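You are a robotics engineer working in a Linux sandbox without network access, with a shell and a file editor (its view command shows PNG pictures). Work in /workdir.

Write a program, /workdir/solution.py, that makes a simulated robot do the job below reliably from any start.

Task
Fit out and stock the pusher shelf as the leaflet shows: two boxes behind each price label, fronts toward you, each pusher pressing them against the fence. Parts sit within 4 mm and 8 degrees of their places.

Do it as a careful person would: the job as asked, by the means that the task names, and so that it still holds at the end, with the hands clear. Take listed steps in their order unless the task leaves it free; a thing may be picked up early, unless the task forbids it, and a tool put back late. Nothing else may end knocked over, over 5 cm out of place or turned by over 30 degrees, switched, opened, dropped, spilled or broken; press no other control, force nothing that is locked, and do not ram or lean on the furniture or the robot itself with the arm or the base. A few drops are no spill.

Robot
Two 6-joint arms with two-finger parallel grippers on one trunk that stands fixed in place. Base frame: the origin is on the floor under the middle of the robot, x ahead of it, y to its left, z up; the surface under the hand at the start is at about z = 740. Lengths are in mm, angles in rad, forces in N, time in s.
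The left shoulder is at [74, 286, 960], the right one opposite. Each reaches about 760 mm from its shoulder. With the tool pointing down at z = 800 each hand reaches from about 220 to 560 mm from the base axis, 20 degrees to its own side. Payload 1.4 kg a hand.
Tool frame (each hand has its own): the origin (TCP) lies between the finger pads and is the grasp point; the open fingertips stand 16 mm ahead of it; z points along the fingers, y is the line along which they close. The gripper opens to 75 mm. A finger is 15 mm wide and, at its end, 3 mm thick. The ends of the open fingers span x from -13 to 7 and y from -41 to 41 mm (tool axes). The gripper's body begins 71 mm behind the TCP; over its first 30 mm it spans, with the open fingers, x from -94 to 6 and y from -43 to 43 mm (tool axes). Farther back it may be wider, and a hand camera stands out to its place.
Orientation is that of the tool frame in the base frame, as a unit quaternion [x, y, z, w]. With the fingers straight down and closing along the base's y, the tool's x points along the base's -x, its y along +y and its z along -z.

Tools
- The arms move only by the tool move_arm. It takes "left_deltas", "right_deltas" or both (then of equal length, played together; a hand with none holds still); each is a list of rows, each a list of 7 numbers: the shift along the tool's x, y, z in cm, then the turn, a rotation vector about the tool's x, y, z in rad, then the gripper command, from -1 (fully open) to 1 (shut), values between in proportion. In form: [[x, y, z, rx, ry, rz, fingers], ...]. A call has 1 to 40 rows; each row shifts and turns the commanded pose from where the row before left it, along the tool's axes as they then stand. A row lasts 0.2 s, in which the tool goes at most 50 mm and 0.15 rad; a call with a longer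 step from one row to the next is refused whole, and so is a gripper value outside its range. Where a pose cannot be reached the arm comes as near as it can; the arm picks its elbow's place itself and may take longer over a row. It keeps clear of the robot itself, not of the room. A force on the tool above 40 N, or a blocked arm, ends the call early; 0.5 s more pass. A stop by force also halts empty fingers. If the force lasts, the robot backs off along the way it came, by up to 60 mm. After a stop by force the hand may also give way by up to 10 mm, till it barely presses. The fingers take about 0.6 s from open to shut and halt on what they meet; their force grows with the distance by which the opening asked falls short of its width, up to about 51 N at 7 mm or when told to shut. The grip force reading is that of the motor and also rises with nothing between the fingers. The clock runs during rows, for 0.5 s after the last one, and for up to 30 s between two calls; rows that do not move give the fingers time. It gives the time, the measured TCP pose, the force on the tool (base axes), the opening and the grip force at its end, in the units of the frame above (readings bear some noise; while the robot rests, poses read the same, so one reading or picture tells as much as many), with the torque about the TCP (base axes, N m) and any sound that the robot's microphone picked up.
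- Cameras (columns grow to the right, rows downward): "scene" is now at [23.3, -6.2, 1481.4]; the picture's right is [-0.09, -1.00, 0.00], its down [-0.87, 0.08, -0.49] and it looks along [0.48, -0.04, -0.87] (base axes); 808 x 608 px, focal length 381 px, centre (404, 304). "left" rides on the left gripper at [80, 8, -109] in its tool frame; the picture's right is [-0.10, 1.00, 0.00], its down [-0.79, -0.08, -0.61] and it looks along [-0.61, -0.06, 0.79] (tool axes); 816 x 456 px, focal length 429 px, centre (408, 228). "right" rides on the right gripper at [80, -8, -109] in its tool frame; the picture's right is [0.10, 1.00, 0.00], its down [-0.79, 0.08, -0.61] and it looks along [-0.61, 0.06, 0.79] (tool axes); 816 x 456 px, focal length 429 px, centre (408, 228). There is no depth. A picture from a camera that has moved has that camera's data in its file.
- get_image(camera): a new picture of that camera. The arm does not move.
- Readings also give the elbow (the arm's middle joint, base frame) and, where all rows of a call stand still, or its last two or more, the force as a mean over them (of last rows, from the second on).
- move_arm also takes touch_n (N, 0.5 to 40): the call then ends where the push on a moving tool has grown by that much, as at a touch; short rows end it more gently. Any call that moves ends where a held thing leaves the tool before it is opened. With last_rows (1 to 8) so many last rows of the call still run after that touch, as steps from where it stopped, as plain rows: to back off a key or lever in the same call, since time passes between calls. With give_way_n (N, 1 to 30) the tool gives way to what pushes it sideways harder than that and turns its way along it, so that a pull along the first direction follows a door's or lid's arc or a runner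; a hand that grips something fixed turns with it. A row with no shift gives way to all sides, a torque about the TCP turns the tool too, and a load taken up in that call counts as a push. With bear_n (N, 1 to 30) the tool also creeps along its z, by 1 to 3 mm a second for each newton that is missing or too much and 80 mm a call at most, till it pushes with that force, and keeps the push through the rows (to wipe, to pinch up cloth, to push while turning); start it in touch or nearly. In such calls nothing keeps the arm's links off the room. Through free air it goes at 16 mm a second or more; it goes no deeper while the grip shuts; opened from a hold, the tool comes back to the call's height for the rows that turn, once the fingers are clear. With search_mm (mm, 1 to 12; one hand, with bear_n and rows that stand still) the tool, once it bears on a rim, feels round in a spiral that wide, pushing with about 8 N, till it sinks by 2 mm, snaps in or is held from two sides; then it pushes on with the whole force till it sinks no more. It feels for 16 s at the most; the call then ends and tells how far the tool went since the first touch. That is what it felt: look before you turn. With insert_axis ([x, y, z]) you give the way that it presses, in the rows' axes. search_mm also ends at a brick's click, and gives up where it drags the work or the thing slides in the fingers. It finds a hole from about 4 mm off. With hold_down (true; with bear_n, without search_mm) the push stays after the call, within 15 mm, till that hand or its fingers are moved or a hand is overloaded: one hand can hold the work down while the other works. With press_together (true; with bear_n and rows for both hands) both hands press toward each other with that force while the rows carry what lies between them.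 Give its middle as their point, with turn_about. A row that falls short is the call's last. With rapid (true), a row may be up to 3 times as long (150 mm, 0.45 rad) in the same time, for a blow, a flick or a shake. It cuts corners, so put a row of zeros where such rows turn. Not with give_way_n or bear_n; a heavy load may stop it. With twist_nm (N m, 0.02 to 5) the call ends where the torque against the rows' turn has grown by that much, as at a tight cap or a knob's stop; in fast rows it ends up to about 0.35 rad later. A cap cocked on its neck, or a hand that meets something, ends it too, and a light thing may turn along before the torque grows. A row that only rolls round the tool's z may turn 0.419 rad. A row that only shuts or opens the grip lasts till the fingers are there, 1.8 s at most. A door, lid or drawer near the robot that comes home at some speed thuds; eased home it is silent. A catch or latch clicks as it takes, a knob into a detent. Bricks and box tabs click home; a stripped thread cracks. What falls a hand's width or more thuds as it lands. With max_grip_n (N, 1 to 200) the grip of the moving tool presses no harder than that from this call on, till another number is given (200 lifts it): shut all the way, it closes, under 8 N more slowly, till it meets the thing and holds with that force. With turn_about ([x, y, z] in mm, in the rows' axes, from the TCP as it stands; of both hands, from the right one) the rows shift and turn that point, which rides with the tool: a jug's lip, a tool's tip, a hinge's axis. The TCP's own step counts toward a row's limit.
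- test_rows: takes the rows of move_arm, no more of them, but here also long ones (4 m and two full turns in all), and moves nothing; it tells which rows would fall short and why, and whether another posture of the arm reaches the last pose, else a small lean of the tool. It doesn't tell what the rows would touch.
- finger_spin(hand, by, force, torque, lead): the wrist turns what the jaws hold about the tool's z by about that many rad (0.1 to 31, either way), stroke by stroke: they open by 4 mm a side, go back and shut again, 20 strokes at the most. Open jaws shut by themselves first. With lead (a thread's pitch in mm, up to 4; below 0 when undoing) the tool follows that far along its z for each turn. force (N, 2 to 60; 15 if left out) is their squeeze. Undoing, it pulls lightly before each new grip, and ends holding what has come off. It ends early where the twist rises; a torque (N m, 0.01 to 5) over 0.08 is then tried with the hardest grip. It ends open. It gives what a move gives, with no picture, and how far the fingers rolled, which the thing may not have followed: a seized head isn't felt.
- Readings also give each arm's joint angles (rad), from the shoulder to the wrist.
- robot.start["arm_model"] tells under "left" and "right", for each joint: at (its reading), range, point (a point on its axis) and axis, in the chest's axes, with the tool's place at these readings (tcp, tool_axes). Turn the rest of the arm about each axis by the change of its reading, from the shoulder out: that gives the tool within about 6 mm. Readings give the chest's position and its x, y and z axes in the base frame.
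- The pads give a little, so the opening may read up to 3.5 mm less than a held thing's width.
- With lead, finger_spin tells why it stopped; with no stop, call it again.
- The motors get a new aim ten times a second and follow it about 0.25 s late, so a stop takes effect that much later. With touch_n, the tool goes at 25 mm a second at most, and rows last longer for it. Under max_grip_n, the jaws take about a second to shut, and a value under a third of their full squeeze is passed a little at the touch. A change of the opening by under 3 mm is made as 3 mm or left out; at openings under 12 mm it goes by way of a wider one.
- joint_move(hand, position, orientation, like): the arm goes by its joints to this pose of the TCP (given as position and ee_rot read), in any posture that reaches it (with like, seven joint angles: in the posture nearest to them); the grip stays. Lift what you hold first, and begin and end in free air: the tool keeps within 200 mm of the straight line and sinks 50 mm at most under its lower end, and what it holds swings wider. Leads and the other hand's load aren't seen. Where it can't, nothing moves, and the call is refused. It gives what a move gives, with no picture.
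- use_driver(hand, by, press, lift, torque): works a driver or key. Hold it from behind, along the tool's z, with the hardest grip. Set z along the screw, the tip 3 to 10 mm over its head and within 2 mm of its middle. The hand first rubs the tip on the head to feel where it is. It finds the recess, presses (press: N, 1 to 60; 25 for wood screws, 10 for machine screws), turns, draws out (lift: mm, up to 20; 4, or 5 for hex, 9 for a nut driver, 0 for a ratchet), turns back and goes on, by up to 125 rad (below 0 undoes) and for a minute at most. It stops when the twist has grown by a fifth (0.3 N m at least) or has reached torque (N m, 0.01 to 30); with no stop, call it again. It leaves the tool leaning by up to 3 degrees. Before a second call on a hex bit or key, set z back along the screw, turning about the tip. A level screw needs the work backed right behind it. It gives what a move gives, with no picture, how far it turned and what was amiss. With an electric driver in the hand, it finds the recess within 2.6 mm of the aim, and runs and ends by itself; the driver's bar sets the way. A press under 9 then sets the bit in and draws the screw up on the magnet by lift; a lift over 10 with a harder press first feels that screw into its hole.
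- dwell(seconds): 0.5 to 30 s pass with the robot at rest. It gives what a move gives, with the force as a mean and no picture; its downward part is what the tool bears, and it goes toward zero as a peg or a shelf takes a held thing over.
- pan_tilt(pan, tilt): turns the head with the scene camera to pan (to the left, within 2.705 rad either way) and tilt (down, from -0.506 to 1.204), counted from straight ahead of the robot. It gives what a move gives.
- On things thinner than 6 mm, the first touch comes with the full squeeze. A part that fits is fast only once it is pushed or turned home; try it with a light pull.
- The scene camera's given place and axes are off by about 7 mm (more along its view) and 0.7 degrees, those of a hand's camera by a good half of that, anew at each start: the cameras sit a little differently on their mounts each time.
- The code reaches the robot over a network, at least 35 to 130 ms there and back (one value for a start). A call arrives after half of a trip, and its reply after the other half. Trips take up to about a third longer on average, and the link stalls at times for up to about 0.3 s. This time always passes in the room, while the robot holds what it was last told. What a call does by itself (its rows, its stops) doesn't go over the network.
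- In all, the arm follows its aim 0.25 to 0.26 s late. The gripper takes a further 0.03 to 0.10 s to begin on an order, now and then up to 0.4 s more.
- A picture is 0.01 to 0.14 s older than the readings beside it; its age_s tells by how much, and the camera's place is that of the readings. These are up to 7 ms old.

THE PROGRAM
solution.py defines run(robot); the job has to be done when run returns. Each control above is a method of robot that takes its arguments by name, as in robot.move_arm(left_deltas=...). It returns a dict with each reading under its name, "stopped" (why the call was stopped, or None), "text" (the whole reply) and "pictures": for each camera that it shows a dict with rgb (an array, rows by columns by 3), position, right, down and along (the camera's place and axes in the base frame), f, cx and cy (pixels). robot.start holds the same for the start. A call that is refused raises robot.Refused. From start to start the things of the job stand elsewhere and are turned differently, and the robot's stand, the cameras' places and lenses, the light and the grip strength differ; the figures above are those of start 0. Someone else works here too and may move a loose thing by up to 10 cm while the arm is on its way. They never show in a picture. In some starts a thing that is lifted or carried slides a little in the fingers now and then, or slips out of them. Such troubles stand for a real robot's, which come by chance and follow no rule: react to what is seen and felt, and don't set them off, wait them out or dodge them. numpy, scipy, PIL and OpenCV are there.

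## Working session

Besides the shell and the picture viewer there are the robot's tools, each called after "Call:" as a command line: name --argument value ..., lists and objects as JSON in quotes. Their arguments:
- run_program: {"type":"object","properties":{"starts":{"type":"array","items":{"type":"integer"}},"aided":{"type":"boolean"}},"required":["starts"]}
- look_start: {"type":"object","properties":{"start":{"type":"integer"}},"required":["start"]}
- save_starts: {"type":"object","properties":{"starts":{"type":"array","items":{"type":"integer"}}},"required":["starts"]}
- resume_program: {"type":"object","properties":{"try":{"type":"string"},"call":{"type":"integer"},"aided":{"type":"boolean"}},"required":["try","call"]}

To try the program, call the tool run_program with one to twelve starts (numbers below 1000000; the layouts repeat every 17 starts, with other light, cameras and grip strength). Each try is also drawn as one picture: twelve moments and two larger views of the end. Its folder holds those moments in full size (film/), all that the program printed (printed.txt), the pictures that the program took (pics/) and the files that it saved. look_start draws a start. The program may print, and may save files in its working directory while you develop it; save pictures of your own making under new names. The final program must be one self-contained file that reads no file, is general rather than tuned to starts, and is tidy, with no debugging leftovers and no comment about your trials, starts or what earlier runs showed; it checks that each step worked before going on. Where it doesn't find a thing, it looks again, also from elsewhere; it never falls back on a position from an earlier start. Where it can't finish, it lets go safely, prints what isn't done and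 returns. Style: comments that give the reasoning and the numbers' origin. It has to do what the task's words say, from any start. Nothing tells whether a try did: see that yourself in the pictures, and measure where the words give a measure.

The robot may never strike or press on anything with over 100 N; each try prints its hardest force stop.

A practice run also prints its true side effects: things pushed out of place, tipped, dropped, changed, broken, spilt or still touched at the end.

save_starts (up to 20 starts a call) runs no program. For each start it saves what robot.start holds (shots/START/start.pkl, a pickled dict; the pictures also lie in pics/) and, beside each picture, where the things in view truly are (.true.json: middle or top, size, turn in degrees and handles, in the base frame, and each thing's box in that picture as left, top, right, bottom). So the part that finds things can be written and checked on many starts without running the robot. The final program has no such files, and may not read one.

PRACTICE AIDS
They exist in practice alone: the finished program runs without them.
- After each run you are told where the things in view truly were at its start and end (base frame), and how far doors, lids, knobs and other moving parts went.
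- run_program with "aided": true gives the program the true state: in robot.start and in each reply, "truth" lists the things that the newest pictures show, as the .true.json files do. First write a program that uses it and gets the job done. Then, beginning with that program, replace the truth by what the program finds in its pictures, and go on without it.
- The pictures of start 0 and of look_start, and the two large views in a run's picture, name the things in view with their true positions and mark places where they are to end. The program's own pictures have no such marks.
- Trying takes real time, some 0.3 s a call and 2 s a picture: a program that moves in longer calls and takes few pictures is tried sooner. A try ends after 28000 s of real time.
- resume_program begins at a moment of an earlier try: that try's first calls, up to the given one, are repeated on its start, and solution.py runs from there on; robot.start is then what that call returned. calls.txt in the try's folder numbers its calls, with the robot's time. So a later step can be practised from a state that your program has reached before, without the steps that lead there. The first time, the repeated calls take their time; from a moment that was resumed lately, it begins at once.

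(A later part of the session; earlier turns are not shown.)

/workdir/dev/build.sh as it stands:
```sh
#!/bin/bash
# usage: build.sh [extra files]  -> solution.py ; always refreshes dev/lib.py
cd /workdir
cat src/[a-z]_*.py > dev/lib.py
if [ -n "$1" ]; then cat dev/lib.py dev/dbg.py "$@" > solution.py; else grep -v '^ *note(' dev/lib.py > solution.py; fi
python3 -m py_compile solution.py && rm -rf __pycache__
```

```bash
cd /workdir; dev/build.sh dev/log.py; python3 dev/lint.py; cat src/e_planning.py
```

```text
undefined SPY note
undefined SPY true_of
undefined SPY keep
undefined SPY sight
undefined SPY survey
undefined SPY run
undefined SPY dump
undefined SPY survey2
unused __getattr__
unused _work_note
unused true_leaflet
unused true_shelf
never read set()
long 1911 128 note("leg", arm.name, kind, show(thing.T), show(grip.T), gri
long 2131 141 cv2.circle(im, (int(round(((u + .5) * k - .5) * 16)), int(ro
long 2169 128 print(f"[{SPY.calls} {SPY.clock:.0f}]", *[np.round(x, 2) if 
long 2182 173 said = [l for l in r["text"].split("\n") if l and not l.star
long 2205 185 w = self.world; before = [(t.kind, t.T, t.home, t.inspected)
long 2207 197 pickle.dump(dict(call=SPY.calls, pic=SPY.pics, before=before
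long 2208 147 wanted=w.things.index(wanted) if wanted else None, held=w.th
long 2210 189 note("  look", arm.name[0], " ".join(f"{k.kind[:2]}{m:.2f}/{
long 2223 149 B = np.array([min((u for u in tr if u.kind == t.kind), key=l
long 2224 127 a, b = A - A.mean(0), B - B.mean(0); yaw = np.arctan2((a[:, 
long 2250 129 d = dict(arms=[{k: v for k, v in a.__dict__.items() if k not
2268 lines


# ------------------------------------------------------------------ room to move

TIGHT, ROOMY, WIDE = 1, 6, 14                   # clearances: the least, the wanted, and in travel


def skin(solids, gap=7):
    """Points along the edges of eight-cornered solids, and more thinly over their faces."""
    points = []
    for corners in solids:
        cube = corners.reshape(2, 2, 2, 3)
        counts = [int(np.linalg.norm(np.diff(cube, axis=k), axis=-1).max() / gap) + 1 for k in range(3)]
        index = np.indices(np.add(counts, 1)).reshape(3, -1).T
        outer = ((index == 0) | (index == counts)).sum(1)
        share = (index / counts)[(outer > 1) | ((outer == 1) & ((index % 3 == 0).sum(1) > 1))]
        weights = np.stack([1 - share, share], -1)
        points.append(np.einsum("ni,nj,nk,ijkc->nc", *weights.swapaxes(0, 1), cube))
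    return np.vstack(points)


@functools.cache
def hand_points(opening):
    return skin(hand_solids(opening))


@functools.cache
def own_points(kind):
    return skin([block(*zip(s.min(0), s.max(0))) for s in SHAPES[kind].solids])


def solids_of(things):
    return [put(t.T, s) for t in things for s in t.shape.solids]


class Relief:
    """Heights of solids that stand on the table, grown by a clearance. What is clear of them
    can also rise straight up."""

    CORNER, CELLS = np.array([-100, -850]), np.array([1100, 1700])      # a cell is 1 mm wide

    def __init__(self, solids):
        height = np.full(self.CELLS, TABLE, np.float32)
        for corners in solids:
            cells = self.cells(corners)
            low, high = cells.min(0), cells.max(0) + 1
            inside = cv2.fillConvexPoly(np.zeros(high - low, np.uint8),
                                        cv2.convexHull((cells - low)[:, ::-1].astype(np.int32)), 1) > 0
            faces = ConvexHull(corners).equations
            faces = faces[faces[:, 2] > 0.3]
            xy = self.CORNER + low + np.argwhere(inside)
            top = (-(xy @ faces[:, :2].T + faces[:, 3]) / faces[:, 2]).min(1)
            patch = height[low[0]:high[0], low[1]:high[1]]
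            patch[inside] = np.maximum(patch[inside], top)
        self.heights = {c: cv2.dilate(height, np.ones((2 * c + 1,) * 2)) for c in (TIGHT, ROOMY, WIDE)}

    def cells(self, points):
        return (points[..., :2] - self.CORNER + 0.5).astype(int).clip(0, self.CELLS - 1)

    def gap(self, T, points, clearance=TIGHT):
        """For each pose, how high the lowest of its points stays above the relief."""
        P = put_all(T, points)
        at = self.cells(P)
        return (P[..., 2] - self.heights[clearance][at[..., 0], at[..., 1]]).min(-1)


# The robot's own stand: its plate, the post of the head and the feet of the arms.
STAND = [block((-80, 160), (-425, 425), (TABLE, 895)), block((-80, 0), (-45, 45), (TABLE, 1500))]
STAND += [block((0, 125), (300 * s - 60, 300 * s + 60), (TABLE, 1000)) for s in (-1, 1)]


def detours(arm, q):
    """Postures above q by which a move can leave it or come to it."""
    T = links(arm.side, q)[3]
    out = T[:3, 3] * [1, 1, 0] - [60, 300 * arm.side, 0]
    out /= np.linalg.norm(out)
    found = [q]
    for up in (40, 90, 160):
        for back in (0, 15, 35, 60, 100, -40):
            raised = solve_joints(arm.side, pose(np.array([0, 0, up]) - back * out) @ T)
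            if joint_room(raised) > 0.03:
                found.append(raised)
                break
    return found + [q - [0, angle, 0, 0, 0, 0] for angle in (0.2, 0.45)]


def outside(ground, points):
    """How far points lie outside the part of the table that is known to be there."""
    rim = ConvexHull(ground).equations
    return (points[..., :2] @ rim[:, :2].T + rim[:, 2]).max(-1)


def course(arm, a, b):
    """Closely spaced postures from a to b. Going evenly in the joints stays within their ranges,
    but takes a held thing round in a bow and tilts it, so that goes straight where it can."""
    shares = np.linspace(0, 1, int(np.abs(b - a).sum() / 0.03) + 2)
    even = a + (b - a) * shares[:, None]
    if not arm.held:
        return even
    T = links(arm.side, even)[3] @ arm.grip
    ends, yaws = T[[0, -1]], np.unwrap(yaw_of(T))[[0, -1]]
    leans = turn(2, -yaws) @ pose(R=ends[:, :3, :3])
    line = np.c_[1 - shares, shares] @ np.c_[ends[:, :3, 3], yaws]
    T = pose(line[:, :3]) @ turn(2, line[:, 3]) @ np.array([blend(*leans, share) for share in shares])
    straight = solve_joints(arm.side, T @ inv(arm.grip))
    possible = joint_room(straight).min() > min(joint_room(even).min() - 0.01, 0.03)
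    return straight if possible and np.abs(np.diff(straight, axis=0)).max() < 0.1 else even


def route(arm, goal, points, relief, ground):
    """Courses that take the points of hand and load to the goal posture, or None. Only near its
    two ends may the way come closer to things than the wide clearance. If it can be done, a held
    thing stays upright and above the table: should it slip out, it then lands there on its foot."""
    ends = np.array([arm.true_links(q)[3] for q in (arm.q, goal)])
    # Where the hand now is, it may well seem to touch what it has just left; it must not get deeper.
    least = min(relief.gap(ends[0], points) - 1, 0)

    def clear(a, b):
        T = arm.true_links(course(arm, a, b))[3]
        far = np.minimum(*(np.abs((T - end)[:, :2]).dot([150, 150, 150, 1]).max(1) for end in ends)) > 25
        return ((relief.gap(T, points) > (least if a is arm.q else 0)).all()
                and (relief.gap(T[far], points, WIDE) > (30 if arm.held else WIDE)).all())

    def cost(way):
        length = np.linalg.norm(np.diff(way, axis=0), axis=1).sum()
        if not arm.held:
            return length
        T = arm.true_links(np.vstack([course(arm, a, b) for a, b in zip(way, way[1:])]))[3] @ arm.grip
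        return length + max(outside(ground, T[:, :3, 3]).max(), 0) / 10 + 30 * (1 - T[:, 2, 2].min())

    starts = [q for q in detours(arm, arm.q) if clear(arm.q, q)]
    goals = [q for q in detours(arm, goal) if clear(q, goal)]
    ways = []
    for a, b in itertools.product(starts, goals):
        # Half way it may pass higher, or farther from the stand, where a long thing has room to turn.
        half = (a + b) / 2
        outward = solve_joints(arm.side, shift(x=100) @ links(arm.side, half)[3])
        ways += [[a, *middle, b] for middle in ([], [half - [0, 0.3, 0, 0, 0, 0]], [outward])]
    for way in sorted(ways, key=lambda way: cost([arm.q, *way, goal])):
        if joint_room(np.array(way)).min() > -0.02 and all(map(clear, way, way[1:])):
            return [course(arm, a, b) for a, b in zip([arm.q] + way, way + [goal]) if a is not b]
    return None


def looks_at(arm, target, distances):
    """Reachable tool poses whose camera has the target in the part of its picture that the
    fingers leave free."""
    ray = arm.mount[:3, :3] @ [0, -0.27, 0.96]
    T = np.array([pose(target) @ turn(2, yaw * DEG) @ turn(1, -tilt * DEG) @ turn(0, roll * DEG) @ DOWN
                  @ pose(-arm.mount[:3, 3] - distance * ray)
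                  for yaw in range(-180, 180, 20) for tilt in (-20, 0, 15, 30)
                  for roll in (-30, -15, 0, 15, 30) for distance in distances])
    return T[arm.room(T) > 0.1]


# ------------------------------------------------------------------ choosing grips

# Ways to pinch: quarter turns from closing across the thickness, the width between the pads,
# offsets along the thing, and the height of the TCP. Fence and strip are taken high, so that the
# fingertips stay above the shelf's walls and the fingers' thick part above the dividers.
# A soap box swings in the fingers unless it is held over its middle.
PINCHES = {
    "divider": [(0, 2.9, (0, 25, 50), 49)],
    "fence": [(0, 3.6, range(0, 100, 10), 44)],
    "strip": [(0, 10.8, range(0, 100, 15), 30)],
    "rose": [(0, 42, (0,), 66)],
    "tea": [(0, 42, (0,), 66)],
    "plaster": [(0, 40, (0, 12), 74), (1, 66, (0,), 76)],
}
PICK_PLAY = (26, 14)                            # by how much the fingers open beyond the width
RISE = 45                                       # lifts the fingertips clear of any of these things
RELAY_COST = 6                                  # of setting a thing down on the way, as against awkward grips
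CROSSING_COST = 4.5                             # of reaching over the middle lane, whose boxes hide the shelf
TIP = 15                                        # from the TCP to the fingertips


class Grip:
    """The tool's pose in a thing's axes as it takes hold (`take`) and once the thing lies flat
    between the pads (`T`). The two differ for a slanted pinch, which lengthens the reach: it has
    one pad over a top edge and the other fingertip against a face."""

    def __init__(self, kind, quarters, width, offset, height, tilt, slant=0):
        top = SHAPES[kind].high[2]
        self.width, self.tilt, self.slant, self.depth = width, tilt, slant, top - height + TIP - 0.55 * abs(slant)
        self.edge = turn(2, quarters * np.pi / 2) @ shift(offset, np.sign(slant) * width / 2, top)
        self.take, self.T, self.span = self.pose_at(slant), self.pose_at(0), self.span_at(slant)
        self.release = max(width + (8 if width > 20 else 4), 13)     # the gripper skips narrower ones
        self.cost = (offset / (12 if kind in LANES else 45)) ** 2 + (tilt / 30) ** 2 + abs(slant) / 4 + quarters % 2

    def span_at(self, slant):
        return (self.width + self.depth * np.sin(np.abs(slant) * DEG)) / np.cos(slant * DEG)

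    def pose_at(self, slant):
        between = shift(0, -np.sign(self.slant) * self.span_at(slant) / 2, TIP - self.depth)
        return self.edge @ turn(0, slant * DEG) @ between @ turn(1, -self.tilt * DEG) @ DOWN

    def held_at(self, opening):
        """The tool's pose on the thing; the opening tells how much of a slant is left."""
        slants = np.linspace(0, self.slant, 36)
        return self.pose_at(slants[np.abs(self.span_at(slants) - opening).argmin()])


@functools.cache
def grips_for(kind, awkward=False):
    """Awkward grips, slanted or off the middle, only serve to bring a box to a better place."""
    slants, shares = ((0, 10, 15, 20, 25, 30, 35, 40), (0.35, 0.7)) if awkward else ((0,), ())

    def both_ways(values):
        return sorted({s * v for v in values for s in (-1, 1)})

    return [Grip(kind, quarters + half, width, offset, height, tilt, slant)
            for quarters, width, offsets, height in PINCHES[kind] for half in (0, 2)
            for offset in both_ways([*offsets, *np.multiply(shares, SHAPES[kind].high[quarters])])
            for tilt in (-30, -25, -20, -10, 0, 10, 20, 30, 40, 50) for slant in both_ways(slants)]


def hover(arm, T, rise, astride=False):
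    """Tool poses above T, and the lean (degrees) that they need to stay in reach, or inf.
    Fingers that are astride a thing have to come and go in the plane of their pads."""
    leans = np.array([0, 6, 12, 18])
    T = T[..., None, :, :]
    up = [0, 0, 1] - astride * T[..., :3, 1] * T[..., 2:3, 1]
    up *= rise / np.linalg.norm(up, axis=-1, keepdims=True)
    above = pose(T[..., :3, 3] + up, (turn(1, -leans * DEG) @ T)[..., :3, :3])
    reached = arm.room(above) > 0.05
    first = reached.argmax(-1)
    return (np.take_along_axis(above, first[..., None, None, None], -3)[..., 0, :, :],
            np.where(reached.any(-1), leans[first], np.inf))


class Stop:
    """A pose T at which a thing is left; the hand comes to it from `rise` above and `beyond`
    farther from the robot. A box is slid on from there to `end`. `side` tells which arm should serve it."""

    def __init__(self, T, rise=RISE, beyond=0, cost=0.0, exact=False, end=None, side=0):
        self.T, self.rise, self.beyond, self.exact, self.end = T, rise, beyond, exact, end
        self.costs = {name: cost + CROSSING_COST * (side == -SIDE[name]) for name in SIDE}


def reach_costs(arm, poses, holds, rise, exact=False, astride=False):
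    """Cost of each tool pose on a thing (columns) at each pose of it (rows); inf where out of reach."""
    T = poses[:, None] @ np.array(holds)
    room = arm.room(T)
    cost = np.full(room.shape, np.inf)
    ok = room > 0.06
    cost[ok] = 0.15 / room[ok] + hover(arm, T[ok], rise, astride)[1] * (1000 if exact else 0.15)
    return np.where(cost < 100, cost, np.inf)


class Planner:
    """Finds how to bring one thing to a goal among the others, by way of the table if it has to
    change hands or be turned further than a wrist can."""

    def __init__(self, arms, thing, others, ground):
        self.arms, self.thing, self.ground = arms, thing, ground
        self.others, self.itself = Relief(others), Relief(solids_of([thing]))

    def access(self, arm, T, rise, opening, astride=False):
        """Cost of the closeness to other things on the way down to T; inf if the hand touches."""
        above = hover(arm, T, rise, astride)[0]
        way, points = np.array([blend(T, above, k) for k in (0, 0.3, 0.6, 1)]), hand_points(round(opening))
        if self.others.gap(way, points).min() < 2:
            return np.inf
        return 2 * (self.others.gap(way, points, ROOMY).min() < 10)

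    def opening(self, arm, grip):
        """The widest opening with which the hand gets astride the thing and nothing else, and its cost."""
        T = self.thing.T @ grip.take
        for k, play in enumerate(PICK_PLAY):
            opening = min(grip.span + play, 75)
            shutting = [hand_points(round(width)) for width in np.arange(grip.span + 3, opening, 5)]
            if self.itself.gap(T, hand_points(round(opening))) > 2 and all(self.others.gap(T, p) > 0 for p in shutting):
                cost = self.access(arm, T, RISE, opening, True) + k
                if cost < np.inf:
                    return opening, cost
        return 0, np.inf

    def leaving(self, arm, grip, stop):
        """Cost of letting go at a stop."""
        if self.itself.gap(self.thing.T @ grip.T, hand_points(60)) < 2:
            return np.inf
        return self.access(arm, stop.T @ grip.T, stop.rise, grip.release)

    def ways(self, grips, stops=None):
        """The cheapest (cost, arm, grip, stop) to let go at one of the stops; without stops, to
        take the thing where it is."""
        found, holds = [], [g.T if stops else g.take for g in grips]
        places = stops or [Stop(self.thing.T)]
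        for arm in self.arms:
            costs = np.vstack([reach_costs(arm, s.T[None], holds, s.rise, s.exact, not stops) + s.costs[arm.name]
                               for s in places])
            costs += [g.cost + arm.mishaps[g] for g in grips]
            done = set()
            for k in np.argsort(costs, None)[:np.isfinite(costs).sum()]:
                stop, grip = places[k // len(grips)], grips[k % len(grips)]
                if grip not in done and len(done) < 200:
                    extra = self.leaving(arm, grip, stop) if stops else self.opening(arm, grip)[1]
                    if extra < np.inf:
                        found.append((costs.flat[k] + extra, arm, grip, stop))
                        done.add(grip)
        return sorted(found, key=lambda way: way[0])

    def spots(self):
        """Free poses on the part of the table that is known to be there."""
        low, high = self.ground.min(0), self.ground.max(0)
        T = standing(*np.mgrid[low[0]:high[0]:22, low[1]:high[1]:40, 0:2 * np.pi:np.pi / 8].reshape(3, -1))
        shape = self.thing.shape
        foot = block(*zip(shape.low[:2], shape.high[:2]), [0])
        T = T[outside(self.ground, put_all(T, foot)).max(1) < 0]
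        base = skin([block(*zip(shape.low[:2] - 8, shape.high[:2] + 8), (0, 1))])
        return T[in_parts(lambda part: self.others.gap(part, base, ROOMY), T) > -1]

    def resting_place(self, arm, hold, wish):
        """A stop on the table near the wished pose for the thing as it is held, or None."""
        spots = np.vstack([wish[None], self.spots()])
        costs = reach_costs(arm, spots, [hold], RISE)[:, 0] + np.abs(spots - wish)[:, :2].dot([1, 1, 0, 0.02]).sum(1)
        for k in np.argsort(costs)[:min(np.isfinite(costs).sum(), 500)]:
            if self.access(arm, spots[k] @ hold, RISE, arm.release) < np.inf:
                return Stop(spots[k])
        return None

    def first_leg(self, goals, limit):
        """The cost of getting to one of the goals, and the hand, grip and stop of the first carry
        toward it, or None. No way by the table is sought that would cost more than the limit."""
        grips = grips_for(self.thing.kind)
        takes, gives = self.ways(grips), self.ways(grips, goals)
        if not takes and self.thing.kind in LANES:
            takes = self.ways(grips_for(self.thing.kind, awkward=True))
        direct = [(a[0] + b[0], *b[1:]) for a in takes for b in gives if a[1:3] == b[1:3]]
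        best = min(direct, key=lambda way: way[0], default=None)
        limit = min(limit, best[0]) if best else limit
        if takes and gives and limit > takes[0][0] + gives[0][0] + RELAY_COST:
            return self.relay(takes, gives, limit) or best
        return best

    def relay(self, takes, gives, limit):
        """The cost, hand and grip among `takes`, and the spot on the table, that best lead on to `gives`."""
        spots = self.spots()
        legs = [np.hstack([reach_costs(way[1], spots, [way[2].T], RISE) + way[0] for way in ways[:60]])
                for ways in (takes, gives)]
        # Clearance is dear to work out, so it is added only for the pair that looks best so far.
        checked = [np.zeros(leg.shape, bool) for leg in legs]
        for _ in range(1500):
            total = legs[0].min(1) + legs[1].min(1) + RELAY_COST
            if not len(total) or total.min() >= limit:
                break
            at = total.argmin()
            pair = [leg[at].argmin() for leg in legs]
            if all(c[at, k] for c, k in zip(checked, pair)):
                return total[at], *takes[pair[0]][1:3], Stop(spots[at])
            for leg, c, k, ways in zip(legs, checked, pair, (takes, gives)):
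                if not c[at, k]:
                    _, arm, grip, _ = ways[k]
                    leg[at, k] += self.access(arm, spots[at] @ grip.T, RISE, min(grip.width + PICK_PLAY[0], 75))
                    c[at, k] = True
        return None

    def shove(self, distance, overrun, fixed):
        """The hand and the two tool poses between which its shut fingers move a pusher by this
        distance along its track, or None. The fingertips reach 20 mm down its plate. The soft arm
        has to be sent beyond the mark, and springs on by up to `overrun` when the pusher gives.
        `fixed` is the relief without the boxes that go along with the pusher."""
        lean, aside, roll = np.mgrid[0:51:7, -60:61:15, -105:106:35].reshape(3, -1) * DEG
        T = self.thing.T @ shift(z=74) @ turn(1, -lean) @ turn(0, aside) @ turn(2, roll) @ DOWN @ shift(z=-TIP)
        points, backs, sign = hand_points(0), np.arange(6, 44, 2), np.sign(distance)
        clear = np.array([self.itself.gap(shift(-sign * b) @ T, points, ROOMY) > 0 for b in backs])
        back = backs[clear.argmax(0)]
        starts = shift(-sign * back) @ T
        ends = shift(distance + sign * ROOMY) @ starts
        # The farther back the tips have to stay, the more of a ramp the finger is to the plate's edge.
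        costs = np.where(clear.any(0), back / 4 + 2 * (lean ** 2 + aside ** 2), np.inf)
        found = []
        for arm in self.arms:
            reach = costs + np.maximum(*(reach_costs(arm, poses, [pose()], 35)[:, 0]
                                         for poses in (starts, shift(overrun) @ ends)))
            for k in np.argsort(reach)[:min(np.isfinite(reach).sum(), 150)]:
                way = np.array([blend(starts[k], ends[k], share) for share in np.linspace(0, 1, 12)])
                if self.others.gap(way, points, ROOMY).min() > 4:
                    found.append((reach[k], arm, starts[k], ends[k]))
                    break
                if self.others.gap(way[0], points) > 1 and fixed.gap(way, points).min() > 1:
                    touching = (self.others.gap(way, points) < 1).sum()
                    found.append((reach[k] + 5 + touching, arm, starts[k], ends[k]))
        return min(found, key=lambda way: way[0])[1:] if found else None


def seat_goals(shelf, kind, y=0):
    """Where a part sits in the shelf. Dividers and the fence fit either way round. Each is brought
    down on the side of its seat that is away from the pushers, which stand only 3 mm from the fence."""
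    x, yaws, beyond = {"divider": (POCKET_X, (0, 180), 8), "fence": (FENCE_X, (-90, 90), -14),
                       "strip": (RIB_X, (-90,), -5)}[kind]
    return [Stop(shelf.T @ standing(x, y, yaw * DEG, FLOOR), 30, beyond, exact=True) for yaw in yaws]


def lane_goals(shelf, kind, front):
    """Where a box may be lowered into its lane, to end with its front at x = front. At the end of
    the arm's reach it leans toward the robot, far less than the 24 degrees at which it would tip.
    It then ends farther back, where it is in the way of the finger that frees the pusher."""
    half, height = SHAPES[kind].high[1:]

    def at(back, lean):
        front_edge = shelf.T @ shift(front + back, LANES[kind], DECK)
        return front_edge @ turn(1, -lean * DEG) @ standing(half, 0, -np.pi / 2, 0)

    places = [(gap + height * np.sin(lean * DEG), lean) for lean in (0, 4, 8, 12, 15) for gap in (0, 4, 9, 17)]
    side = {"rose": 1, "tea": 0, "plaster": -1}[kind]
    return [Stop(at(back, lean), 64, 0, (back / 10) ** 2 + lean / 6, True, at(0, 0), side) for back, lean in places]
```

Call:
run_program --starts '[100,101,102,103,104,105,106,107,108,109,112,113]' --aided true

```text
start 100: the program ran to its end; ended at 1316 s after 883 calls; force stops 0; side effects: none; picture: runs/027_start100/film.png
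truly, at the start (base frame, mm): shelf divider middle [444.0, -190.0, 773.0], turned -85.0 degrees; shelf divider middle [494.0, -260.0, 773.0], turned -94.0 degrees; shelf divider middle [338.0, -315.0, 773.0], turned -89.0 degrees; shelf divider middle [311.0, -392.0, 773.0], turned -99.0 degrees; front fence middle [313.0, 114.0, 763.0], turned -90.0 degrees; rose soap box middle [247.0, 232.0, 781.0], turned -92.0 degrees; rose soap box middle [472.0, 341.0, 781.0], turned -84.0 degrees; tea soap box middle [376.0, 320.0, 781.0], turned 103.0 degrees; tea soap box middle [557.0, 330.0, 781.0], turned -67.0 degrees; plaster box middle [322.0, 474.0, 785.0], turned 159.0 degrees; plaster box middle [483.0, 505.0, 785.0], turned -101.0 degrees; price strip middle [267.0, -121.0, 755.0], turned 87.0 degrees; left pusher middle [406.0, 150.0, 788.0], slid to -0.0 (shut 0.0, open 135.0); right pusher middle [406.0, -76.0, 788.0], slid to -0.0 (shut 0.0, open 135.0); middle pusher middle [406.0, 24.0, 788.0], slid to -0.0 (shut 0.0, open 135.0)
truly, at the end (base frame, mm): shelf divider middle [480.0, -39.0, 783.0], turned -90.0 degrees; shelf divider middle [480.0, 87.0, 783.0], turned -90.0 degrees; shelf divider middle [480.0, 213.0, 783.0], turned 90.0 degrees; shelf divider middle [480.0, -113.0, 783.0], turned -90.0 degrees; front fence middle [386.0, 49.0, 773.0], turned -90.0 degrees; rose soap box middle [409.0, 151.0, 803.0], turned -90.0 degrees; rose soap box middle [451.0, 150.0, 803.0], turned -90.0 degrees; tea soap box middle [409.0, 25.0, 803.0], turned -90.0 degrees; tea soap box middle [452.0, 26.0, 803.0], turned -90.0 degrees; plaster box middle [408.0, -76.0, 807.0], turned -90.0 degrees; plaster box middle [448.0, -76.0, 807.0], turned -90.0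 degrees; price strip middle [365.0, 50.0, 765.0], turned -90.0 degrees
truly, parts that move: left pusher slides from 0 (shut) to 135 (open) mm: -0 at the start, -0 to 134.9 on the way, 76.5 at the end; right pusher slides from 0 (shut) to 135 (open) mm: -0 at the start, -0 to 135 on the way, 72.4 at the end; middle pusher slides from 0 (shut) to 135 (open) mm: -0 at the start, -0 to 134.7 on the way, 76.5 at the end
The shelf is fitted out and stocked.
real 1941 cpu 312 calls 883

start 101: the program ran to its end; ended at 1442 s after 922 calls; force stops 0; side effects: none; picture: runs/027_start101/film.png
truly, at the start (base frame, mm): shelf divider middle [576.0, -256.0, 773.0], turned -91.0 degrees; shelf divider middle [556.0, -300.0, 773.0], turned -90.0 degrees; shelf divider middle [523.0, -355.0, 773.0], turned -105.0 degrees; shelf divider middle [577.0, -470.0, 773.0], turned -98.0 degrees; front fence middle [422.0, 17.0, 763.0], turned -90.0 degrees; rose soap box middle [372.0, 252.0, 781.0], turned -86.0 degrees; rose soap box middle [540.0, 315.0, 781.0], turned -89.0 degrees; tea soap box middle [459.0, 282.0, 781.0], turned 66.0 degrees; tea soap box middle [715.0, 287.0, 781.0], turned 87.0 degrees; plaster box middle [460.0, 452.0, 785.0], turned -124.0 degrees; plaster box middle [619.0, 385.0, 785.0], turned -122.0 degrees; price strip middle [362.0, -164.0, 755.0], turned -80.0 degrees; right pusher middle [506.0, -126.0, 788.0], slid to -0.0 (shut 0.0, open 135.0); middle pusher middle [506.0, -26.0, 788.0], slid to -0.0 (shut 0.0, open 135.0); left pusher middle [506.0, 100.0, 788.0], slid to -0.0 (shut 0.0, open 135.0)
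truly, at the end (base frame, mm): shelf divider middle [580.0, -163.0, 783.0], turned -90.0 degrees; shelf divider middle [579.0, -89.0, 783.0], turned -90.0 degrees; shelf divider middle [580.0, 163.0, 783.0], turned 90.0 degrees; shelf divider middle [580.0, 36.0, 783.0], turned -90.0 degrees; front fence middle [486.0, 0.0, 773.0], turned -90.0 degrees; rose soap box middle [510.0, 97.0, 803.0], turned -90.0 degrees; rose soap box middle [552.0, 102.0, 803.0], turned -90.0 degrees; tea soap box middle [509.0, -28.0, 803.0], turned -90.0 degrees; tea soap box middle [552.0, -29.0, 803.0], turned -90.0 degrees; plaster box middle [508.0, -129.0, 807.0], turned -90.0 degrees; plaster box middle [548.0, -124.0, 807.0], turned -90.0 degrees; price strip middle [465.0, 0.0, 765.0], turned -90.0 degrees
truly, parts that move: right pusher slides from 0 (shut) to 135 (open) mm: -0 at the start, -0 to 135 on the way, 72.4 at the end; middle pusher slides from 0 (shut) to 135 (open) mm: -0 at the start, -0 to 134.6 on the way, 76.5 at the end; left pusher slides from 0 (shut) to 135 (open) mm: -0 at the start, -0 to 134.6 on the way, 76.5 at the end
back tea box: the tea has slipped out of the fingers
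release the tea pusher: the pusher is still locked
The shelf is fitted out and stocked.
real 2143 cpu 385 calls 922

start 102: the program ran to its end; ended at 1330 s after 803 calls; force stops 0; side effects: none; picture: runs/027_start102/film.png
truly, at the start (base frame, mm): shelf divider middle [461.0, -290.0, 773.0], turned -95.0 degrees; shelf divider middle [360.0, -353.0, 773.0], turned -80.0 degrees; shelf divider middle [430.0, -412.0, 773.0], turned -87.0 degrees; shelf divider middle [427.0, -508.0, 773.0], turned -80.0 degrees; front fence middle [381.0, -72.0, 763.0], turned -89.0 degrees; rose soap box middle [302.0, 168.0, 781.0], turned -88.0 degrees; rose soap box middle [491.0, 240.0, 781.0], turned -101.0 degrees; tea soap box middle [377.0, 250.0, 781.0], turned -82.0 degrees; tea soap box middle [641.0, 254.0, 781.0], turned 92.0 degrees; plaster box middle [431.0, 363.0, 785.0], turned -84.0 degrees; plaster box middle [555.0, 397.0, 785.0], turned -116.0 degrees; price strip middle [314.0, -143.0, 755.0], turned -95.0 degrees; right pusher middle [456.0, -176.0, 788.0], slid to -0.0 (shut 0.0, open 135.0); middle pusher middle [456.0, -76.0, 788.0], slid to -0.0 (shut 0.0, open 135.0); left pusher middle [456.0, 50.0, 788.0], slid to -0.0 (shut 0.0, open 135.0)
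truly, at the end (base frame, mm): shelf divider middle [530.0, -13.0, 783.0], turned -90.0 degrees; shelf divider middle [529.0, -213.0, 783.0], turned -90.0 degrees; shelf divider middle [529.0, -139.0, 783.0], turned -90.0 degrees; shelf divider middle [530.0, 113.0, 783.0], turned -90.0 degrees; front fence middle [436.0, -50.0, 773.0], turned -90.0 degrees; rose soap box middle [460.0, 49.0, 803.0], turned -90.0 degrees; rose soap box middle [502.0, 52.0, 803.0], turned -90.0 degrees; tea soap box middle [459.0, -78.0, 803.0], turned -90.0 degrees; tea soap box middle [501.0, -74.0, 803.0], turned -90.0 degrees; plaster box middle [458.0, -176.0, 807.0], turned -90.0 degrees; plaster box middle [498.0, -174.0, 807.0], turned -90.0 degrees; price strip middle [415.0, -50.0, 765.0], turned -90.0 degrees
truly, parts that move: right pusher slides from 0 (shut) to 135 (open) mm: -0 at the start, -0 to 134.9 on the way, 72.4 at the end; middle pusher slides from 0 (shut) to 135 (open) mm: -0 at the start, -0 to 134.8 on the way, 76.5 at the end; left pusher slides from 0 (shut) to 135 (open) mm: -0 at the start, -0 to 135 on the way, 76.5 at the end
The shelf is fitted out and stocked.
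real 2143 cpu 391 calls 803

start 103: the program ran to its end; ended at 1375 s after 877 calls; force stops 0; side effects: none; picture: runs/027_start103/film.png
truly, at the start (base frame, mm): shelf divider middle [525.0, -135.0, 773.0], turned -105.0 degrees; shelf divider middle [586.0, -219.0, 773.0], turned -88.0 degrees; shelf divider middle [408.0, -242.0, 773.0], turned -68.0 degrees; shelf divider middle [585.0, -344.0, 773.0], turned -90.0 degrees; front fence middle [392.0, 151.0, 763.0], turned -87.0 degrees; rose soap box middle [369.0, 401.0, 781.0], turned -62.0 degrees; rose soap box middle [562.0, 401.0, 781.0], turned -89.0 degrees; tea soap box middle [470.0, 364.0, 781.0], turned -80.0 degrees; tea soap box middle [662.0, 416.0, 781.0], turned -60.0 degrees; plaster box middle [446.0, 546.0, 785.0], turned -114.0 degrees; plaster box middle [567.0, 565.0, 785.0], turned -87.0 degrees; price strip middle [334.0, 14.0, 755.0], turned 87.0 degrees; right pusher middle [506.0, -26.0, 788.0], slid to -0.0 (shut 0.0, open 135.0); middle pusher middle [506.0, 74.0, 788.0], slid to -0.0 (shut 0.0, open 135.0); left pusher middle [506.0, 200.0, 788.0], slid to -0.0 (shut 0.0, open 135.0)
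truly, at the end (base frame, mm): shelf divider middle [580.0, 263.0, 783.0], turned -90.0 degrees; shelf divider middle [580.0, -64.0, 783.0], turned -90.0 degrees; shelf divider middle [580.0, 137.0, 783.0], turned 90.0 degrees; shelf divider middle [580.0, 11.0, 783.0], turned -90.0 degrees; front fence middle [486.0, 99.0, 773.0], turned 90.0 degrees; rose soap box middle [509.0, 200.0, 803.0], turned -90.0 degrees; rose soap box middle [552.0, 201.0, 803.0], turned -90.0 degrees; tea soap box middle [509.0, 72.0, 803.0], turned -90.0 degrees; tea soap box middle [552.0, 74.0, 803.0], turned -90.0 degrees; plaster box middle [508.0, -29.0, 807.0], turned -90.0 degrees; plaster box middle [548.0, -29.0, 807.0], turned -90.0 degrees; price strip middle [465.0, 99.0, 765.0], turned -90.0 degrees
truly, parts that move: right pusher slides from 0 (shut) to 135 (open) mm: -0 at the start, -0 to 134.9 on the way, 72.4 at the end; middle pusher slides from 0 (shut) to 135 (open) mm: -0 at the start, -0 to 134.6 on the way, 76.5 at the end; left pusher slides from 0 (shut) to 135 (open) mm: -0 at the start, -0 to 135 on the way, 76.5 at the end
The shelf is fitted out and stocked.
real 2036 cpu 333 calls 877

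start 104: the program ran to its end; ended at 1163 s after 741 calls; force stops 0; side effects: none; picture: runs/027_start104/film.png
truly, at the start (base frame, mm): shelf divider middle [434.0, -164.0, 773.0], turned -87.0 degrees; shelf divider middle [300.0, -256.0, 773.0], turned -102.0 degrees; shelf divider middle [502.0, -287.0, 773.0], turned -92.0 degrees; shelf divider middle [508.0, -402.0, 773.0], turned -114.0 degrees; front fence middle [295.0, 124.0, 763.0], turned -87.0 degrees; rose soap box middle [269.0, 379.0, 781.0], turned -89.0 degrees; rose soap box middle [441.0, 330.0, 781.0], turned -83.0 degrees; tea soap box middle [359.0, 316.0, 781.0], turned -88.0 degrees; tea soap box middle [553.0, 352.0, 781.0], turned -92.0 degrees; plaster box middle [362.0, 482.0, 785.0], turned -91.0 degrees; plaster box middle [485.0, 474.0, 785.0], turned -94.0 degrees; price strip middle [235.0, -26.0, 755.0], turned -89.0 degrees; left pusher middle [406.0, 150.0, 788.0], slid to -0.0 (shut 0.0, open 135.0); right pusher middle [406.0, -76.0, 788.0], slid to -0.0 (shut 0.0, open 135.0); middle pusher middle [406.0, 24.0, 788.0], slid to -0.0 (shut 0.0, open 135.0)
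truly, at the end (base frame, mm): shelf divider middle [480.0, 213.0, 783.0], turned -90.0 degrees; shelf divider middle [480.0, -113.0, 783.0], turned -90.0 degrees; shelf divider middle [480.0, -39.0, 783.0], turned -90.0 degrees; shelf divider middle [480.0, 87.0, 783.0], turned -90.0 degrees; front fence middle [386.0, 50.0, 773.0], turned -90.0 degrees; rose soap box middle [452.0, 149.0, 803.0], turned -90.0 degrees; rose soap box middle [409.0, 151.0, 803.0], turned -90.0 degrees; tea soap box middle [409.0, 22.0, 803.0], turned -90.0 degrees; tea soap box middle [452.0, 25.0, 803.0], turned -90.0 degrees; plaster box middle [408.0, -77.0, 807.0], turned -90.0 degrees; plaster box middle [448.0, -76.0, 807.0], turned -90.0 degrees; price strip middle [365.0, 50.0, 765.0], turned -90.0 degrees
truly, parts that move: left pusher slides from 0 (shut) to 135 (open) mm: -0 at the start, -0 to 135 on the way, 76.5 at the end; right pusher slides from 0 (shut) to 135 (open) mm: -0 at the start, -0 to 135 on the way, 72.4 at the end; middle pusher slides from 0 (shut) to 135 (open) mm: -0 at the start, -0 to 134.9 on the way, 76.5 at the end
The shelf is fitted out and stocked.
real 1795 cpu 283 calls 741

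start 105: the program ran to its end; ended at 1434 s after 890 calls; force stops 0; side effects: none; picture: runs/027_start105/film.png
truly, at the start (base frame, mm): shelf divider middle [545.0, -296.0, 773.0], turned -85.0 degrees; shelf divider middle [365.0, -318.0, 773.0], turned -98.0 degrees; shelf divider middle [412.0, -394.0, 773.0], turned -86.0 degrees; shelf divider middle [379.0, -481.0, 773.0], turned -80.0 degrees; front fence middle [351.0, -8.0, 763.0], turned -89.0 degrees; rose soap box middle [329.0, 241.0, 781.0], turned -94.0 degrees; rose soap box middle [525.0, 220.0, 781.0], turned -95.0 degrees; tea soap box middle [418.0, 240.0, 781.0], turned -114.0 degrees; tea soap box middle [657.0, 222.0, 781.0], turned -121.0 degrees; plaster box middle [411.0, 422.0, 785.0], turned -75.0 degrees; plaster box middle [530.0, 347.0, 785.0], turned 21.0 degrees; price strip middle [268.0, 162.0, 755.0], turned 90.0 degrees; right pusher middle [456.0, -176.0, 788.0], slid to -0.0 (shut 0.0, open 135.0); left pusher middle [456.0, 50.0, 788.0], slid to -0.0 (shut 0.0, open 135.0); middle pusher middle [456.0, -76.0, 788.0], slid to -0.0 (shut 0.0, open 135.0)
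truly, at the end (base frame, mm): shelf divider middle [530.0, -13.0, 783.0], turned -90.0 degrees; shelf divider middle [530.0, -213.0, 783.0], turned -90.0 degrees; shelf divider middle [530.0, -139.0, 783.0], turned -90.0 degrees; shelf divider middle [530.0, 113.0, 783.0], turned -90.0 degrees; front fence middle [436.0, -50.0, 773.0], turned -90.0 degrees; rose soap box middle [459.0, 50.0, 803.0], turned -90.0 degrees; rose soap box middle [502.0, 49.0, 803.0], turned -90.0 degrees; tea soap box middle [459.0, -75.0, 803.0], turned -90.0 degrees; tea soap box middle [501.0, -77.0, 803.0], turned -90.0 degrees; plaster box middle [458.0, -177.0, 807.0], turned -90.0 degrees; plaster box middle [498.0, -174.0, 807.0], turned -90.0 degrees; price strip middle [415.0, -50.0, 765.0], turned -90.0 degrees
truly, parts that move: right pusher slides from 0 (shut) to 135 (open) mm: -0 at the start, -0 to 135 on the way, 72.4 at the end; left pusher slides from 0 (shut) to 135 (open) mm: -0 at the start, -0 to 135 on the way, 76.5 at the end; middle pusher slides from 0 (shut) to 135 (open) mm: -0 at the start, -0 to 135 on the way, 76.5 at the end
back tea box: the way leads out of reach
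The shelf is fitted out and stocked.
real 2083 cpu 347 calls 890

start 106: the program ran to its end; ended at 1251 s after 815 calls; force stops 0; side effects: none; picture: runs/027_start106/film.png
truly, at the start (base frame, mm): shelf divider middle [497.0, -237.0, 773.0], turned -86.0 degrees; shelf divider middle [379.0, -295.0, 773.0], turned -85.0 degrees; shelf divider middle [375.0, -359.0, 773.0], turned -76.0 degrees; shelf divider middle [570.0, -402.0, 773.0], turned -102.0 degrees; front fence middle [356.0, -29.0, 763.0], turned -86.0 degrees; rose soap box middle [310.0, 300.0, 781.0], turned -89.0 degrees; rose soap box middle [507.0, 259.0, 781.0], turned -97.0 degrees; tea soap box middle [429.0, 261.0, 781.0], turned -77.0 degrees; tea soap box middle [601.0, 355.0, 781.0], turned -77.0 degrees; plaster box middle [436.0, 406.0, 785.0], turned -96.0 degrees; plaster box middle [518.0, 384.0, 785.0], turned -62.0 degrees; price strip middle [288.0, 6.0, 755.0], turned -94.0 degrees; left pusher middle [456.0, 100.0, 788.0], slid to -0.0 (shut 0.0, open 135.0); right pusher middle [456.0, -126.0, 788.0], slid to -0.0 (shut 0.0, open 135.0); middle pusher middle [456.0, -26.0, 788.0], slid to -0.0 (shut 0.0, open 135.0)
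truly, at the end (base frame, mm): shelf divider middle [530.0, -89.0, 783.0], turned -90.0 degrees; shelf divider middle [530.0, -164.0, 783.0], turned -90.0 degrees; shelf divider middle [530.0, 163.0, 783.0], turned 90.0 degrees; shelf divider middle [530.0, 37.0, 783.0], turned -90.0 degrees; front fence middle [436.0, 0.0, 773.0], turned -90.0 degrees; rose soap box middle [501.0, 98.0, 803.0], turned -90.0 degrees; rose soap box middle [459.0, 99.0, 803.0], turned -90.0 degrees; tea soap box middle [459.0, -25.0, 803.0], turned -90.0 degrees; tea soap box middle [502.0, -27.0, 803.0], turned -90.0 degrees; plaster box middle [498.0, -128.0, 807.0], turned -90.0 degrees; plaster box middle [458.0, -125.0, 807.0], turned -90.0 degrees; price strip middle [415.0, 0.0, 765.0], turned -90.0 degrees
truly, parts that move: left pusher slides from 0 (shut) to 135 (open) mm: -0 at the start, -0 to 135 on the way, 76.5 at the end; right pusher slides from 0 (shut) to 135 (open) mm: -0 at the start, -0 to 135 on the way, 72.4 at the end; middle pusher slides from 0 (shut) to 135 (open) mm: -0 at the start, -0 to 134.9 on the way, 76.5 at the end
The shelf is fitted out and stocked.
real 1940 cpu 309 calls 815

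start 107: the program ran to its end; ended at 1613 s after 1000 calls; force stops 0; side effects: none; picture: runs/027_start107/film.png
truly, at the start (base frame, mm): shelf divider middle [566.0, -184.0, 773.0], turned -104.0 degrees; shelf divider middle [432.0, -254.0, 773.0], turned -97.0 degrees; shelf divider middle [526.0, -300.0, 773.0], turned -90.0 degrees; shelf divider middle [605.0, -410.0, 773.0], turned -96.0 degrees; front fence middle [384.0, -28.0, 763.0], turned -90.0 degrees; rose soap box middle [367.0, 363.0, 781.0], turned -85.0 degrees; rose soap box middle [559.0, 319.0, 781.0], turned 91.0 degrees; tea soap box middle [448.0, 318.0, 781.0], turned -93.0 degrees; tea soap box middle [670.0, 322.0, 781.0], turned -82.0 degrees; plaster box middle [437.0, 506.0, 785.0], turned -78.0 degrees; plaster box middle [631.0, 444.0, 785.0], turned -91.0 degrees; price strip middle [323.0, 117.0, 755.0], turned 84.0 degrees; right pusher middle [506.0, -76.0, 788.0], slid to -0.0 (shut 0.0, open 135.0); middle pusher middle [506.0, 24.0, 788.0], slid to -0.0 (shut 0.0, open 135.0); left pusher middle [506.0, 150.0, 788.0], slid to -0.0 (shut 0.0, open 135.0)
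truly, at the end (base frame, mm): shelf divider middle [580.0, -113.0, 783.0], turned -90.0 degrees; shelf divider middle [580.0, 213.0, 783.0], turned 90.0 degrees; shelf divider middle [580.0, -39.0, 783.0], turned -90.0 degrees; shelf divider middle [581.0, 87.0, 783.0], turned -90.0 degrees; front fence middle [487.0, 50.0, 773.0], turned -90.0 degrees; rose soap box middle [515.0, 148.0, 803.0], turned -90.0 degrees; rose soap box middle [550.0, 318.0, 781.0], turned 100.0 degrees; tea soap box middle [514.0, 24.0, 803.0], turned -90.0 degrees; tea soap box middle [659.0, 352.0, 761.0], turned -75.0 degrees; plaster box middle [510.0, -77.0, 807.0], turned -90.0 degrees; plaster box middle [632.0, 444.0, 785.0], turned -91.0 degrees; price strip middle [465.0, 49.0, 765.0], turned -90.0 degrees
truly, parts that move: right pusher slides from 0 (shut) to 135 (open) mm: -0 at the start, -0 to 135 on the way, 134.5 at the end; middle pusher slides from 0 (shut) to 135 (open) mm: -0 at the start, -0 to 135 on the way, 134.5 at the end; left pusher slides from 0 (shut) to 135 (open) mm: -0 at the start, -0 to 135 on the way, 134.6 at the end
fence: the fence has slipped out of the fingers
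price strip: the strip did not find its way in
back tea box: the tea is not where it was
looking round: not found standing on the table: tea
looking round: not found standing on the table: tea
looking round: not found standing on the table: tea
Not done: back tea box, back plaster box, back rose box, release the rose pusher, release the tea pusher, release the plaster pusher
real 2176 cpu 385 calls 1000

start 108: the program ran to its end; ended at 1197 s after 803 calls; force stops 0; side effects: none; picture: runs/027_start108/film.png
truly, at the start (base frame, mm): shelf divider middle [426.0, -339.0, 773.0], turned -88.0 degrees; shelf divider middle [415.0, -406.0, 773.0], turned -91.0 degrees; shelf divider middle [501.0, -449.0, 773.0], turned -89.0 degrees; shelf divider middle [408.0, -548.0, 773.0], turned -101.0 degrees; front fence middle [371.0, -85.0, 763.0], turned -95.0 degrees; rose soap box middle [356.0, 204.0, 781.0], turned -90.0 degrees; rose soap box middle [491.0, 166.0, 781.0], turned -94.0 degrees; tea soap box middle [428.0, 206.0, 781.0], turned -90.0 degrees; tea soap box middle [596.0, 205.0, 781.0], turned 68.0 degrees; plaster box middle [435.0, 356.0, 785.0], turned -76.0 degrees; plaster box middle [621.0, 337.0, 785.0], turned -100.0 degrees; price strip middle [327.0, -62.0, 755.0], turned -90.0 degrees; right pusher middle [456.0, -226.0, 788.0], slid to -0.0 (shut 0.0, open 135.0); middle pusher middle [456.0, -126.0, 788.0], slid to -0.0 (shut 0.0, open 135.0); left pusher middle [456.0, 0.0, 788.0], slid to -0.0 (shut 0.0, open 135.0)
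truly, at the end (base frame, mm): shelf divider middle [530.0, -263.0, 783.0], turned -90.0 degrees; shelf divider middle [529.0, -190.0, 783.0], turned -90.0 degrees; shelf divider middle [530.0, 63.0, 783.0], turned -90.0 degrees; shelf divider middle [530.0, -63.0, 783.0], turned -90.0 degrees; front fence middle [436.0, -100.0, 773.0], turned -90.0 degrees; rose soap box middle [459.0, -2.0, 803.0], turned -90.0 degrees; rose soap box middle [502.0, 0.0, 803.0], turned -90.0 degrees; tea soap box middle [459.0, -128.0, 803.0], turned -90.0 degrees; tea soap box middle [501.0, -128.0, 803.0], turned -90.0 degrees; plaster box middle [458.0, -226.0, 807.0], turned -90.0 degrees; plaster box middle [498.0, -226.0, 807.0], turned -90.0 degrees; price strip middle [415.0, -100.0, 765.0], turned -90.0 degrees
truly, parts that move: right pusher slides from 0 (shut) to 135 (open) mm: -0 at the start, -0 to 135 on the way, 72.4 at the end; middle pusher slides from 0 (shut) to 135 (open) mm: -0 at the start, -0 to 135 on the way, 76.5 at the end; left pusher slides from 0 (shut) to 135 (open) mm: -0 at the start, -0 to 135 on the way, 76.5 at the end
The shelf is fitted out and stocked.
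real 1814 cpu 281 calls 803

start 109: the program ran to its end; ended at 1386 s after 880 calls; force stops 0; side effects: none; picture: runs/027_start109/film.png
truly, at the start (base frame, mm): shelf divider middle [576.0, -231.0, 773.0], turned -79.0 degrees; shelf divider middle [571.0, -309.0, 773.0], turned -94.0 degrees; shelf divider middle [472.0, -359.0, 773.0], turned -92.0 degrees; shelf divider middle [530.0, -443.0, 773.0], turned -66.0 degrees; front fence middle [426.0, -33.0, 763.0], turned -92.0 degrees; rose soap box middle [359.0, 276.0, 781.0], turned -76.0 degrees; rose soap box middle [536.0, 297.0, 781.0], turned -83.0 degrees; tea soap box middle [445.0, 286.0, 781.0], turned -80.0 degrees; tea soap box middle [709.0, 312.0, 781.0], turned -117.0 degrees; plaster box middle [399.0, 421.0, 785.0], turned -89.0 degrees; plaster box middle [579.0, 429.0, 785.0], turned -95.0 degrees; price strip middle [337.0, -26.0, 755.0], turned 87.0 degrees; right pusher middle [506.0, -126.0, 788.0], slid to -0.0 (shut 0.0, open 135.0); middle pusher middle [506.0, -26.0, 788.0], slid to -0.0 (shut 0.0, open 135.0); left pusher middle [506.0, 100.0, 788.0], slid to -0.0 (shut 0.0, open 135.0)
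truly, at the end (base frame, mm): shelf divider middle [580.0, -163.0, 783.0], turned -90.0 degrees; shelf divider middle [580.0, -90.0, 783.0], turned -90.0 degrees; shelf divider middle [580.0, 163.0, 783.0], turned 90.0 degrees; shelf divider middle [580.0, 37.0, 783.0], turned -90.0 degrees; front fence middle [486.0, 0.0, 773.0], turned -90.0 degrees; rose soap box middle [509.0, 97.0, 803.0], turned -90.0 degrees; rose soap box middle [552.0, 97.0, 803.0], turned -90.0 degrees; tea soap box middle [509.0, -27.0, 803.0], turned -90.0 degrees; tea soap box middle [552.0, -29.0, 803.0], turned -90.0 degrees; plaster box middle [508.0, -129.0, 807.0], turned -90.0 degrees; plaster box middle [548.0, -128.0, 807.0], turned -90.0 degrees; price strip middle [465.0, 0.0, 765.0], turned -90.0 degrees
truly, parts that move: right pusher slides from 0 (shut) to 135 (open) mm: -0 at the start, -0 to 135 on the way, 72.4 at the end; middle pusher slides from 0 (shut) to 135 (open) mm: -0 at the start, -0 to 134.9 on the way, 76.5 at the end; left pusher slides from 0 (shut) to 135 (open) mm: -0 at the start, -0 to 134.5 on the way, 76.5 at the end
The shelf is fitted out and stocked.
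real 2045 cpu 330 calls 880

start 112: the program ran to its end; ended at 1334 s after 840 calls; force stops 0; side effects: none; picture: runs/027_start112/film.png
truly, at the start (base frame, mm): shelf divider middle [469.0, -314.0, 773.0], turned -94.0 degrees; shelf divider middle [527.0, -397.0, 773.0], turned -72.0 degrees; shelf divider middle [494.0, -476.0, 773.0], turned -88.0 degrees; shelf divider middle [559.0, -563.0, 773.0], turned -70.0 degrees; front fence middle [406.0, -99.0, 763.0], turned -82.0 degrees; rose soap box middle [378.0, 149.0, 781.0], turned -106.0 degrees; rose soap box middle [552.0, 197.0, 781.0], turned -80.0 degrees; tea soap box middle [469.0, 182.0, 781.0], turned -94.0 degrees; tea soap box middle [651.0, 233.0, 781.0], turned 94.0 degrees; plaster box middle [469.0, 351.0, 785.0], turned 169.0 degrees; plaster box middle [562.0, 340.0, 785.0], turned -98.0 degrees; price strip middle [325.0, -217.0, 755.0], turned 88.0 degrees; right pusher middle [506.0, -226.0, 788.0], slid to -0.0 (shut 0.0, open 135.0); middle pusher middle [506.0, -126.0, 788.0], slid to -0.0 (shut 0.0, open 135.0); left pusher middle [506.0, 0.0, 788.0], slid to -0.0 (shut 0.0, open 135.0)
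truly, at the end (base frame, mm): shelf divider middle [580.0, -190.0, 783.0], turned -90.0 degrees; shelf divider middle [580.0, 63.0, 783.0], turned -90.0 degrees; shelf divider middle [580.0, -63.0, 783.0], turned -90.0 degrees; shelf divider middle [580.0, -263.0, 783.0], turned -90.0 degrees; front fence middle [486.0, -101.0, 773.0], turned -90.0 degrees; rose soap box middle [509.0, 3.0, 803.0], turned -90.0 degrees; rose soap box middle [551.0, 2.0, 803.0], turned -90.0 degrees; tea soap box middle [509.0, -125.0, 803.0], turned -90.0 degrees; tea soap box middle [551.0, -129.0, 803.0], turned -90.0 degrees; plaster box middle [508.0, -228.0, 807.0], turned -90.0 degrees; plaster box middle [548.0, -227.0, 807.0], turned -90.0 degrees; price strip middle [465.0, -100.0, 765.0], turned -90.0 degrees
truly, parts that move: right pusher slides from 0 (shut) to 135 (open) mm: -0 at the start, -0 to 135 on the way, 72.4 at the end; middle pusher slides from 0 (shut) to 135 (open) mm: -0 at the start, -0 to 135 on the way, 76.5 at the end; left pusher slides from 0 (shut) to 135 (open) mm: -0 at the start, -0 to 135 on the way, 76.5 at the end
The shelf is fitted out and stocked.
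real 2003 cpu 324 calls 840

start 113: the program ran to its end; ended at 1467 s after 925 calls; force stops 0; side effects: none; picture: runs/027_start113/film.png
truly, at the start (base frame, mm): shelf divider middle [460.0, -208.0, 773.0], turned -92.0 degrees; shelf divider middle [495.0, -247.0, 773.0], turned -93.0 degrees; shelf divider middle [451.0, -305.0, 773.0], turned -102.0 degrees; shelf divider middle [505.0, -381.0, 773.0], turned -99.0 degrees; front fence middle [407.0, 22.0, 763.0], turned -85.0 degrees; rose soap box middle [364.0, 312.0, 781.0], turned -105.0 degrees; rose soap box middle [548.0, 319.0, 781.0], turned -96.0 degrees; tea soap box middle [455.0, 322.0, 781.0], turned -75.0 degrees; tea soap box middle [668.0, 318.0, 781.0], turned -13.0 degrees; plaster box middle [365.0, 475.0, 785.0], turned -60.0 degrees; plaster box middle [534.0, 455.0, 785.0], turned -63.0 degrees; price strip middle [332.0, 39.0, 755.0], turned -91.0 degrees; left pusher middle [506.0, 150.0, 788.0], slid to -0.0 (shut 0.0, open 135.0); right pusher middle [506.0, -76.0, 788.0], slid to -0.0 (shut 0.0, open 135.0); middle pusher middle [506.0, 24.0, 788.0], slid to -0.0 (shut 0.0, open 135.0)
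truly, at the end (base frame, mm): shelf divider middle [579.0, -113.0, 783.0], turned -90.0 degrees; shelf divider middle [580.0, 87.0, 783.0], turned 90.0 degrees; shelf divider middle [580.0, 213.0, 783.0], turned 90.0 degrees; shelf divider middle [580.0, -39.0, 783.0], turned -90.0 degrees; front fence middle [486.0, 50.0, 773.0], turned -90.0 degrees; rose soap box middle [552.0, 152.0, 803.0], turned -90.0 degrees; rose soap box middle [509.0, 151.0, 803.0], turned -90.0 degrees; tea soap box middle [509.0, 26.0, 803.0], turned -90.0 degrees; tea soap box middle [551.0, 26.0, 803.0], turned -90.0 degrees; plaster box middle [508.0, -75.0, 807.0], turned -90.0 degrees; plaster box middle [548.0, -77.0, 807.0], turned -90.0 degrees; price strip middle [465.0, 50.0, 765.0], turned -90.0 degrees
truly, parts that move: left pusher slides from 0 (shut) to 135 (open) mm: -0 at the start, -0 to 135 on the way, 76.5 at the end; right pusher slides from 0 (shut) to 135 (open) mm: -0 at the start, -0 to 135 on the way, 72.4 at the end; middle pusher slides from 0 (shut) to 135 (open) mm: -0 at the start, -0 to 135 on the way, 76.5 at the end
release the rose pusher: the pusher is still locked
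The shelf is fitted out and stocked.
real 2071 cpu 345 calls 925
```

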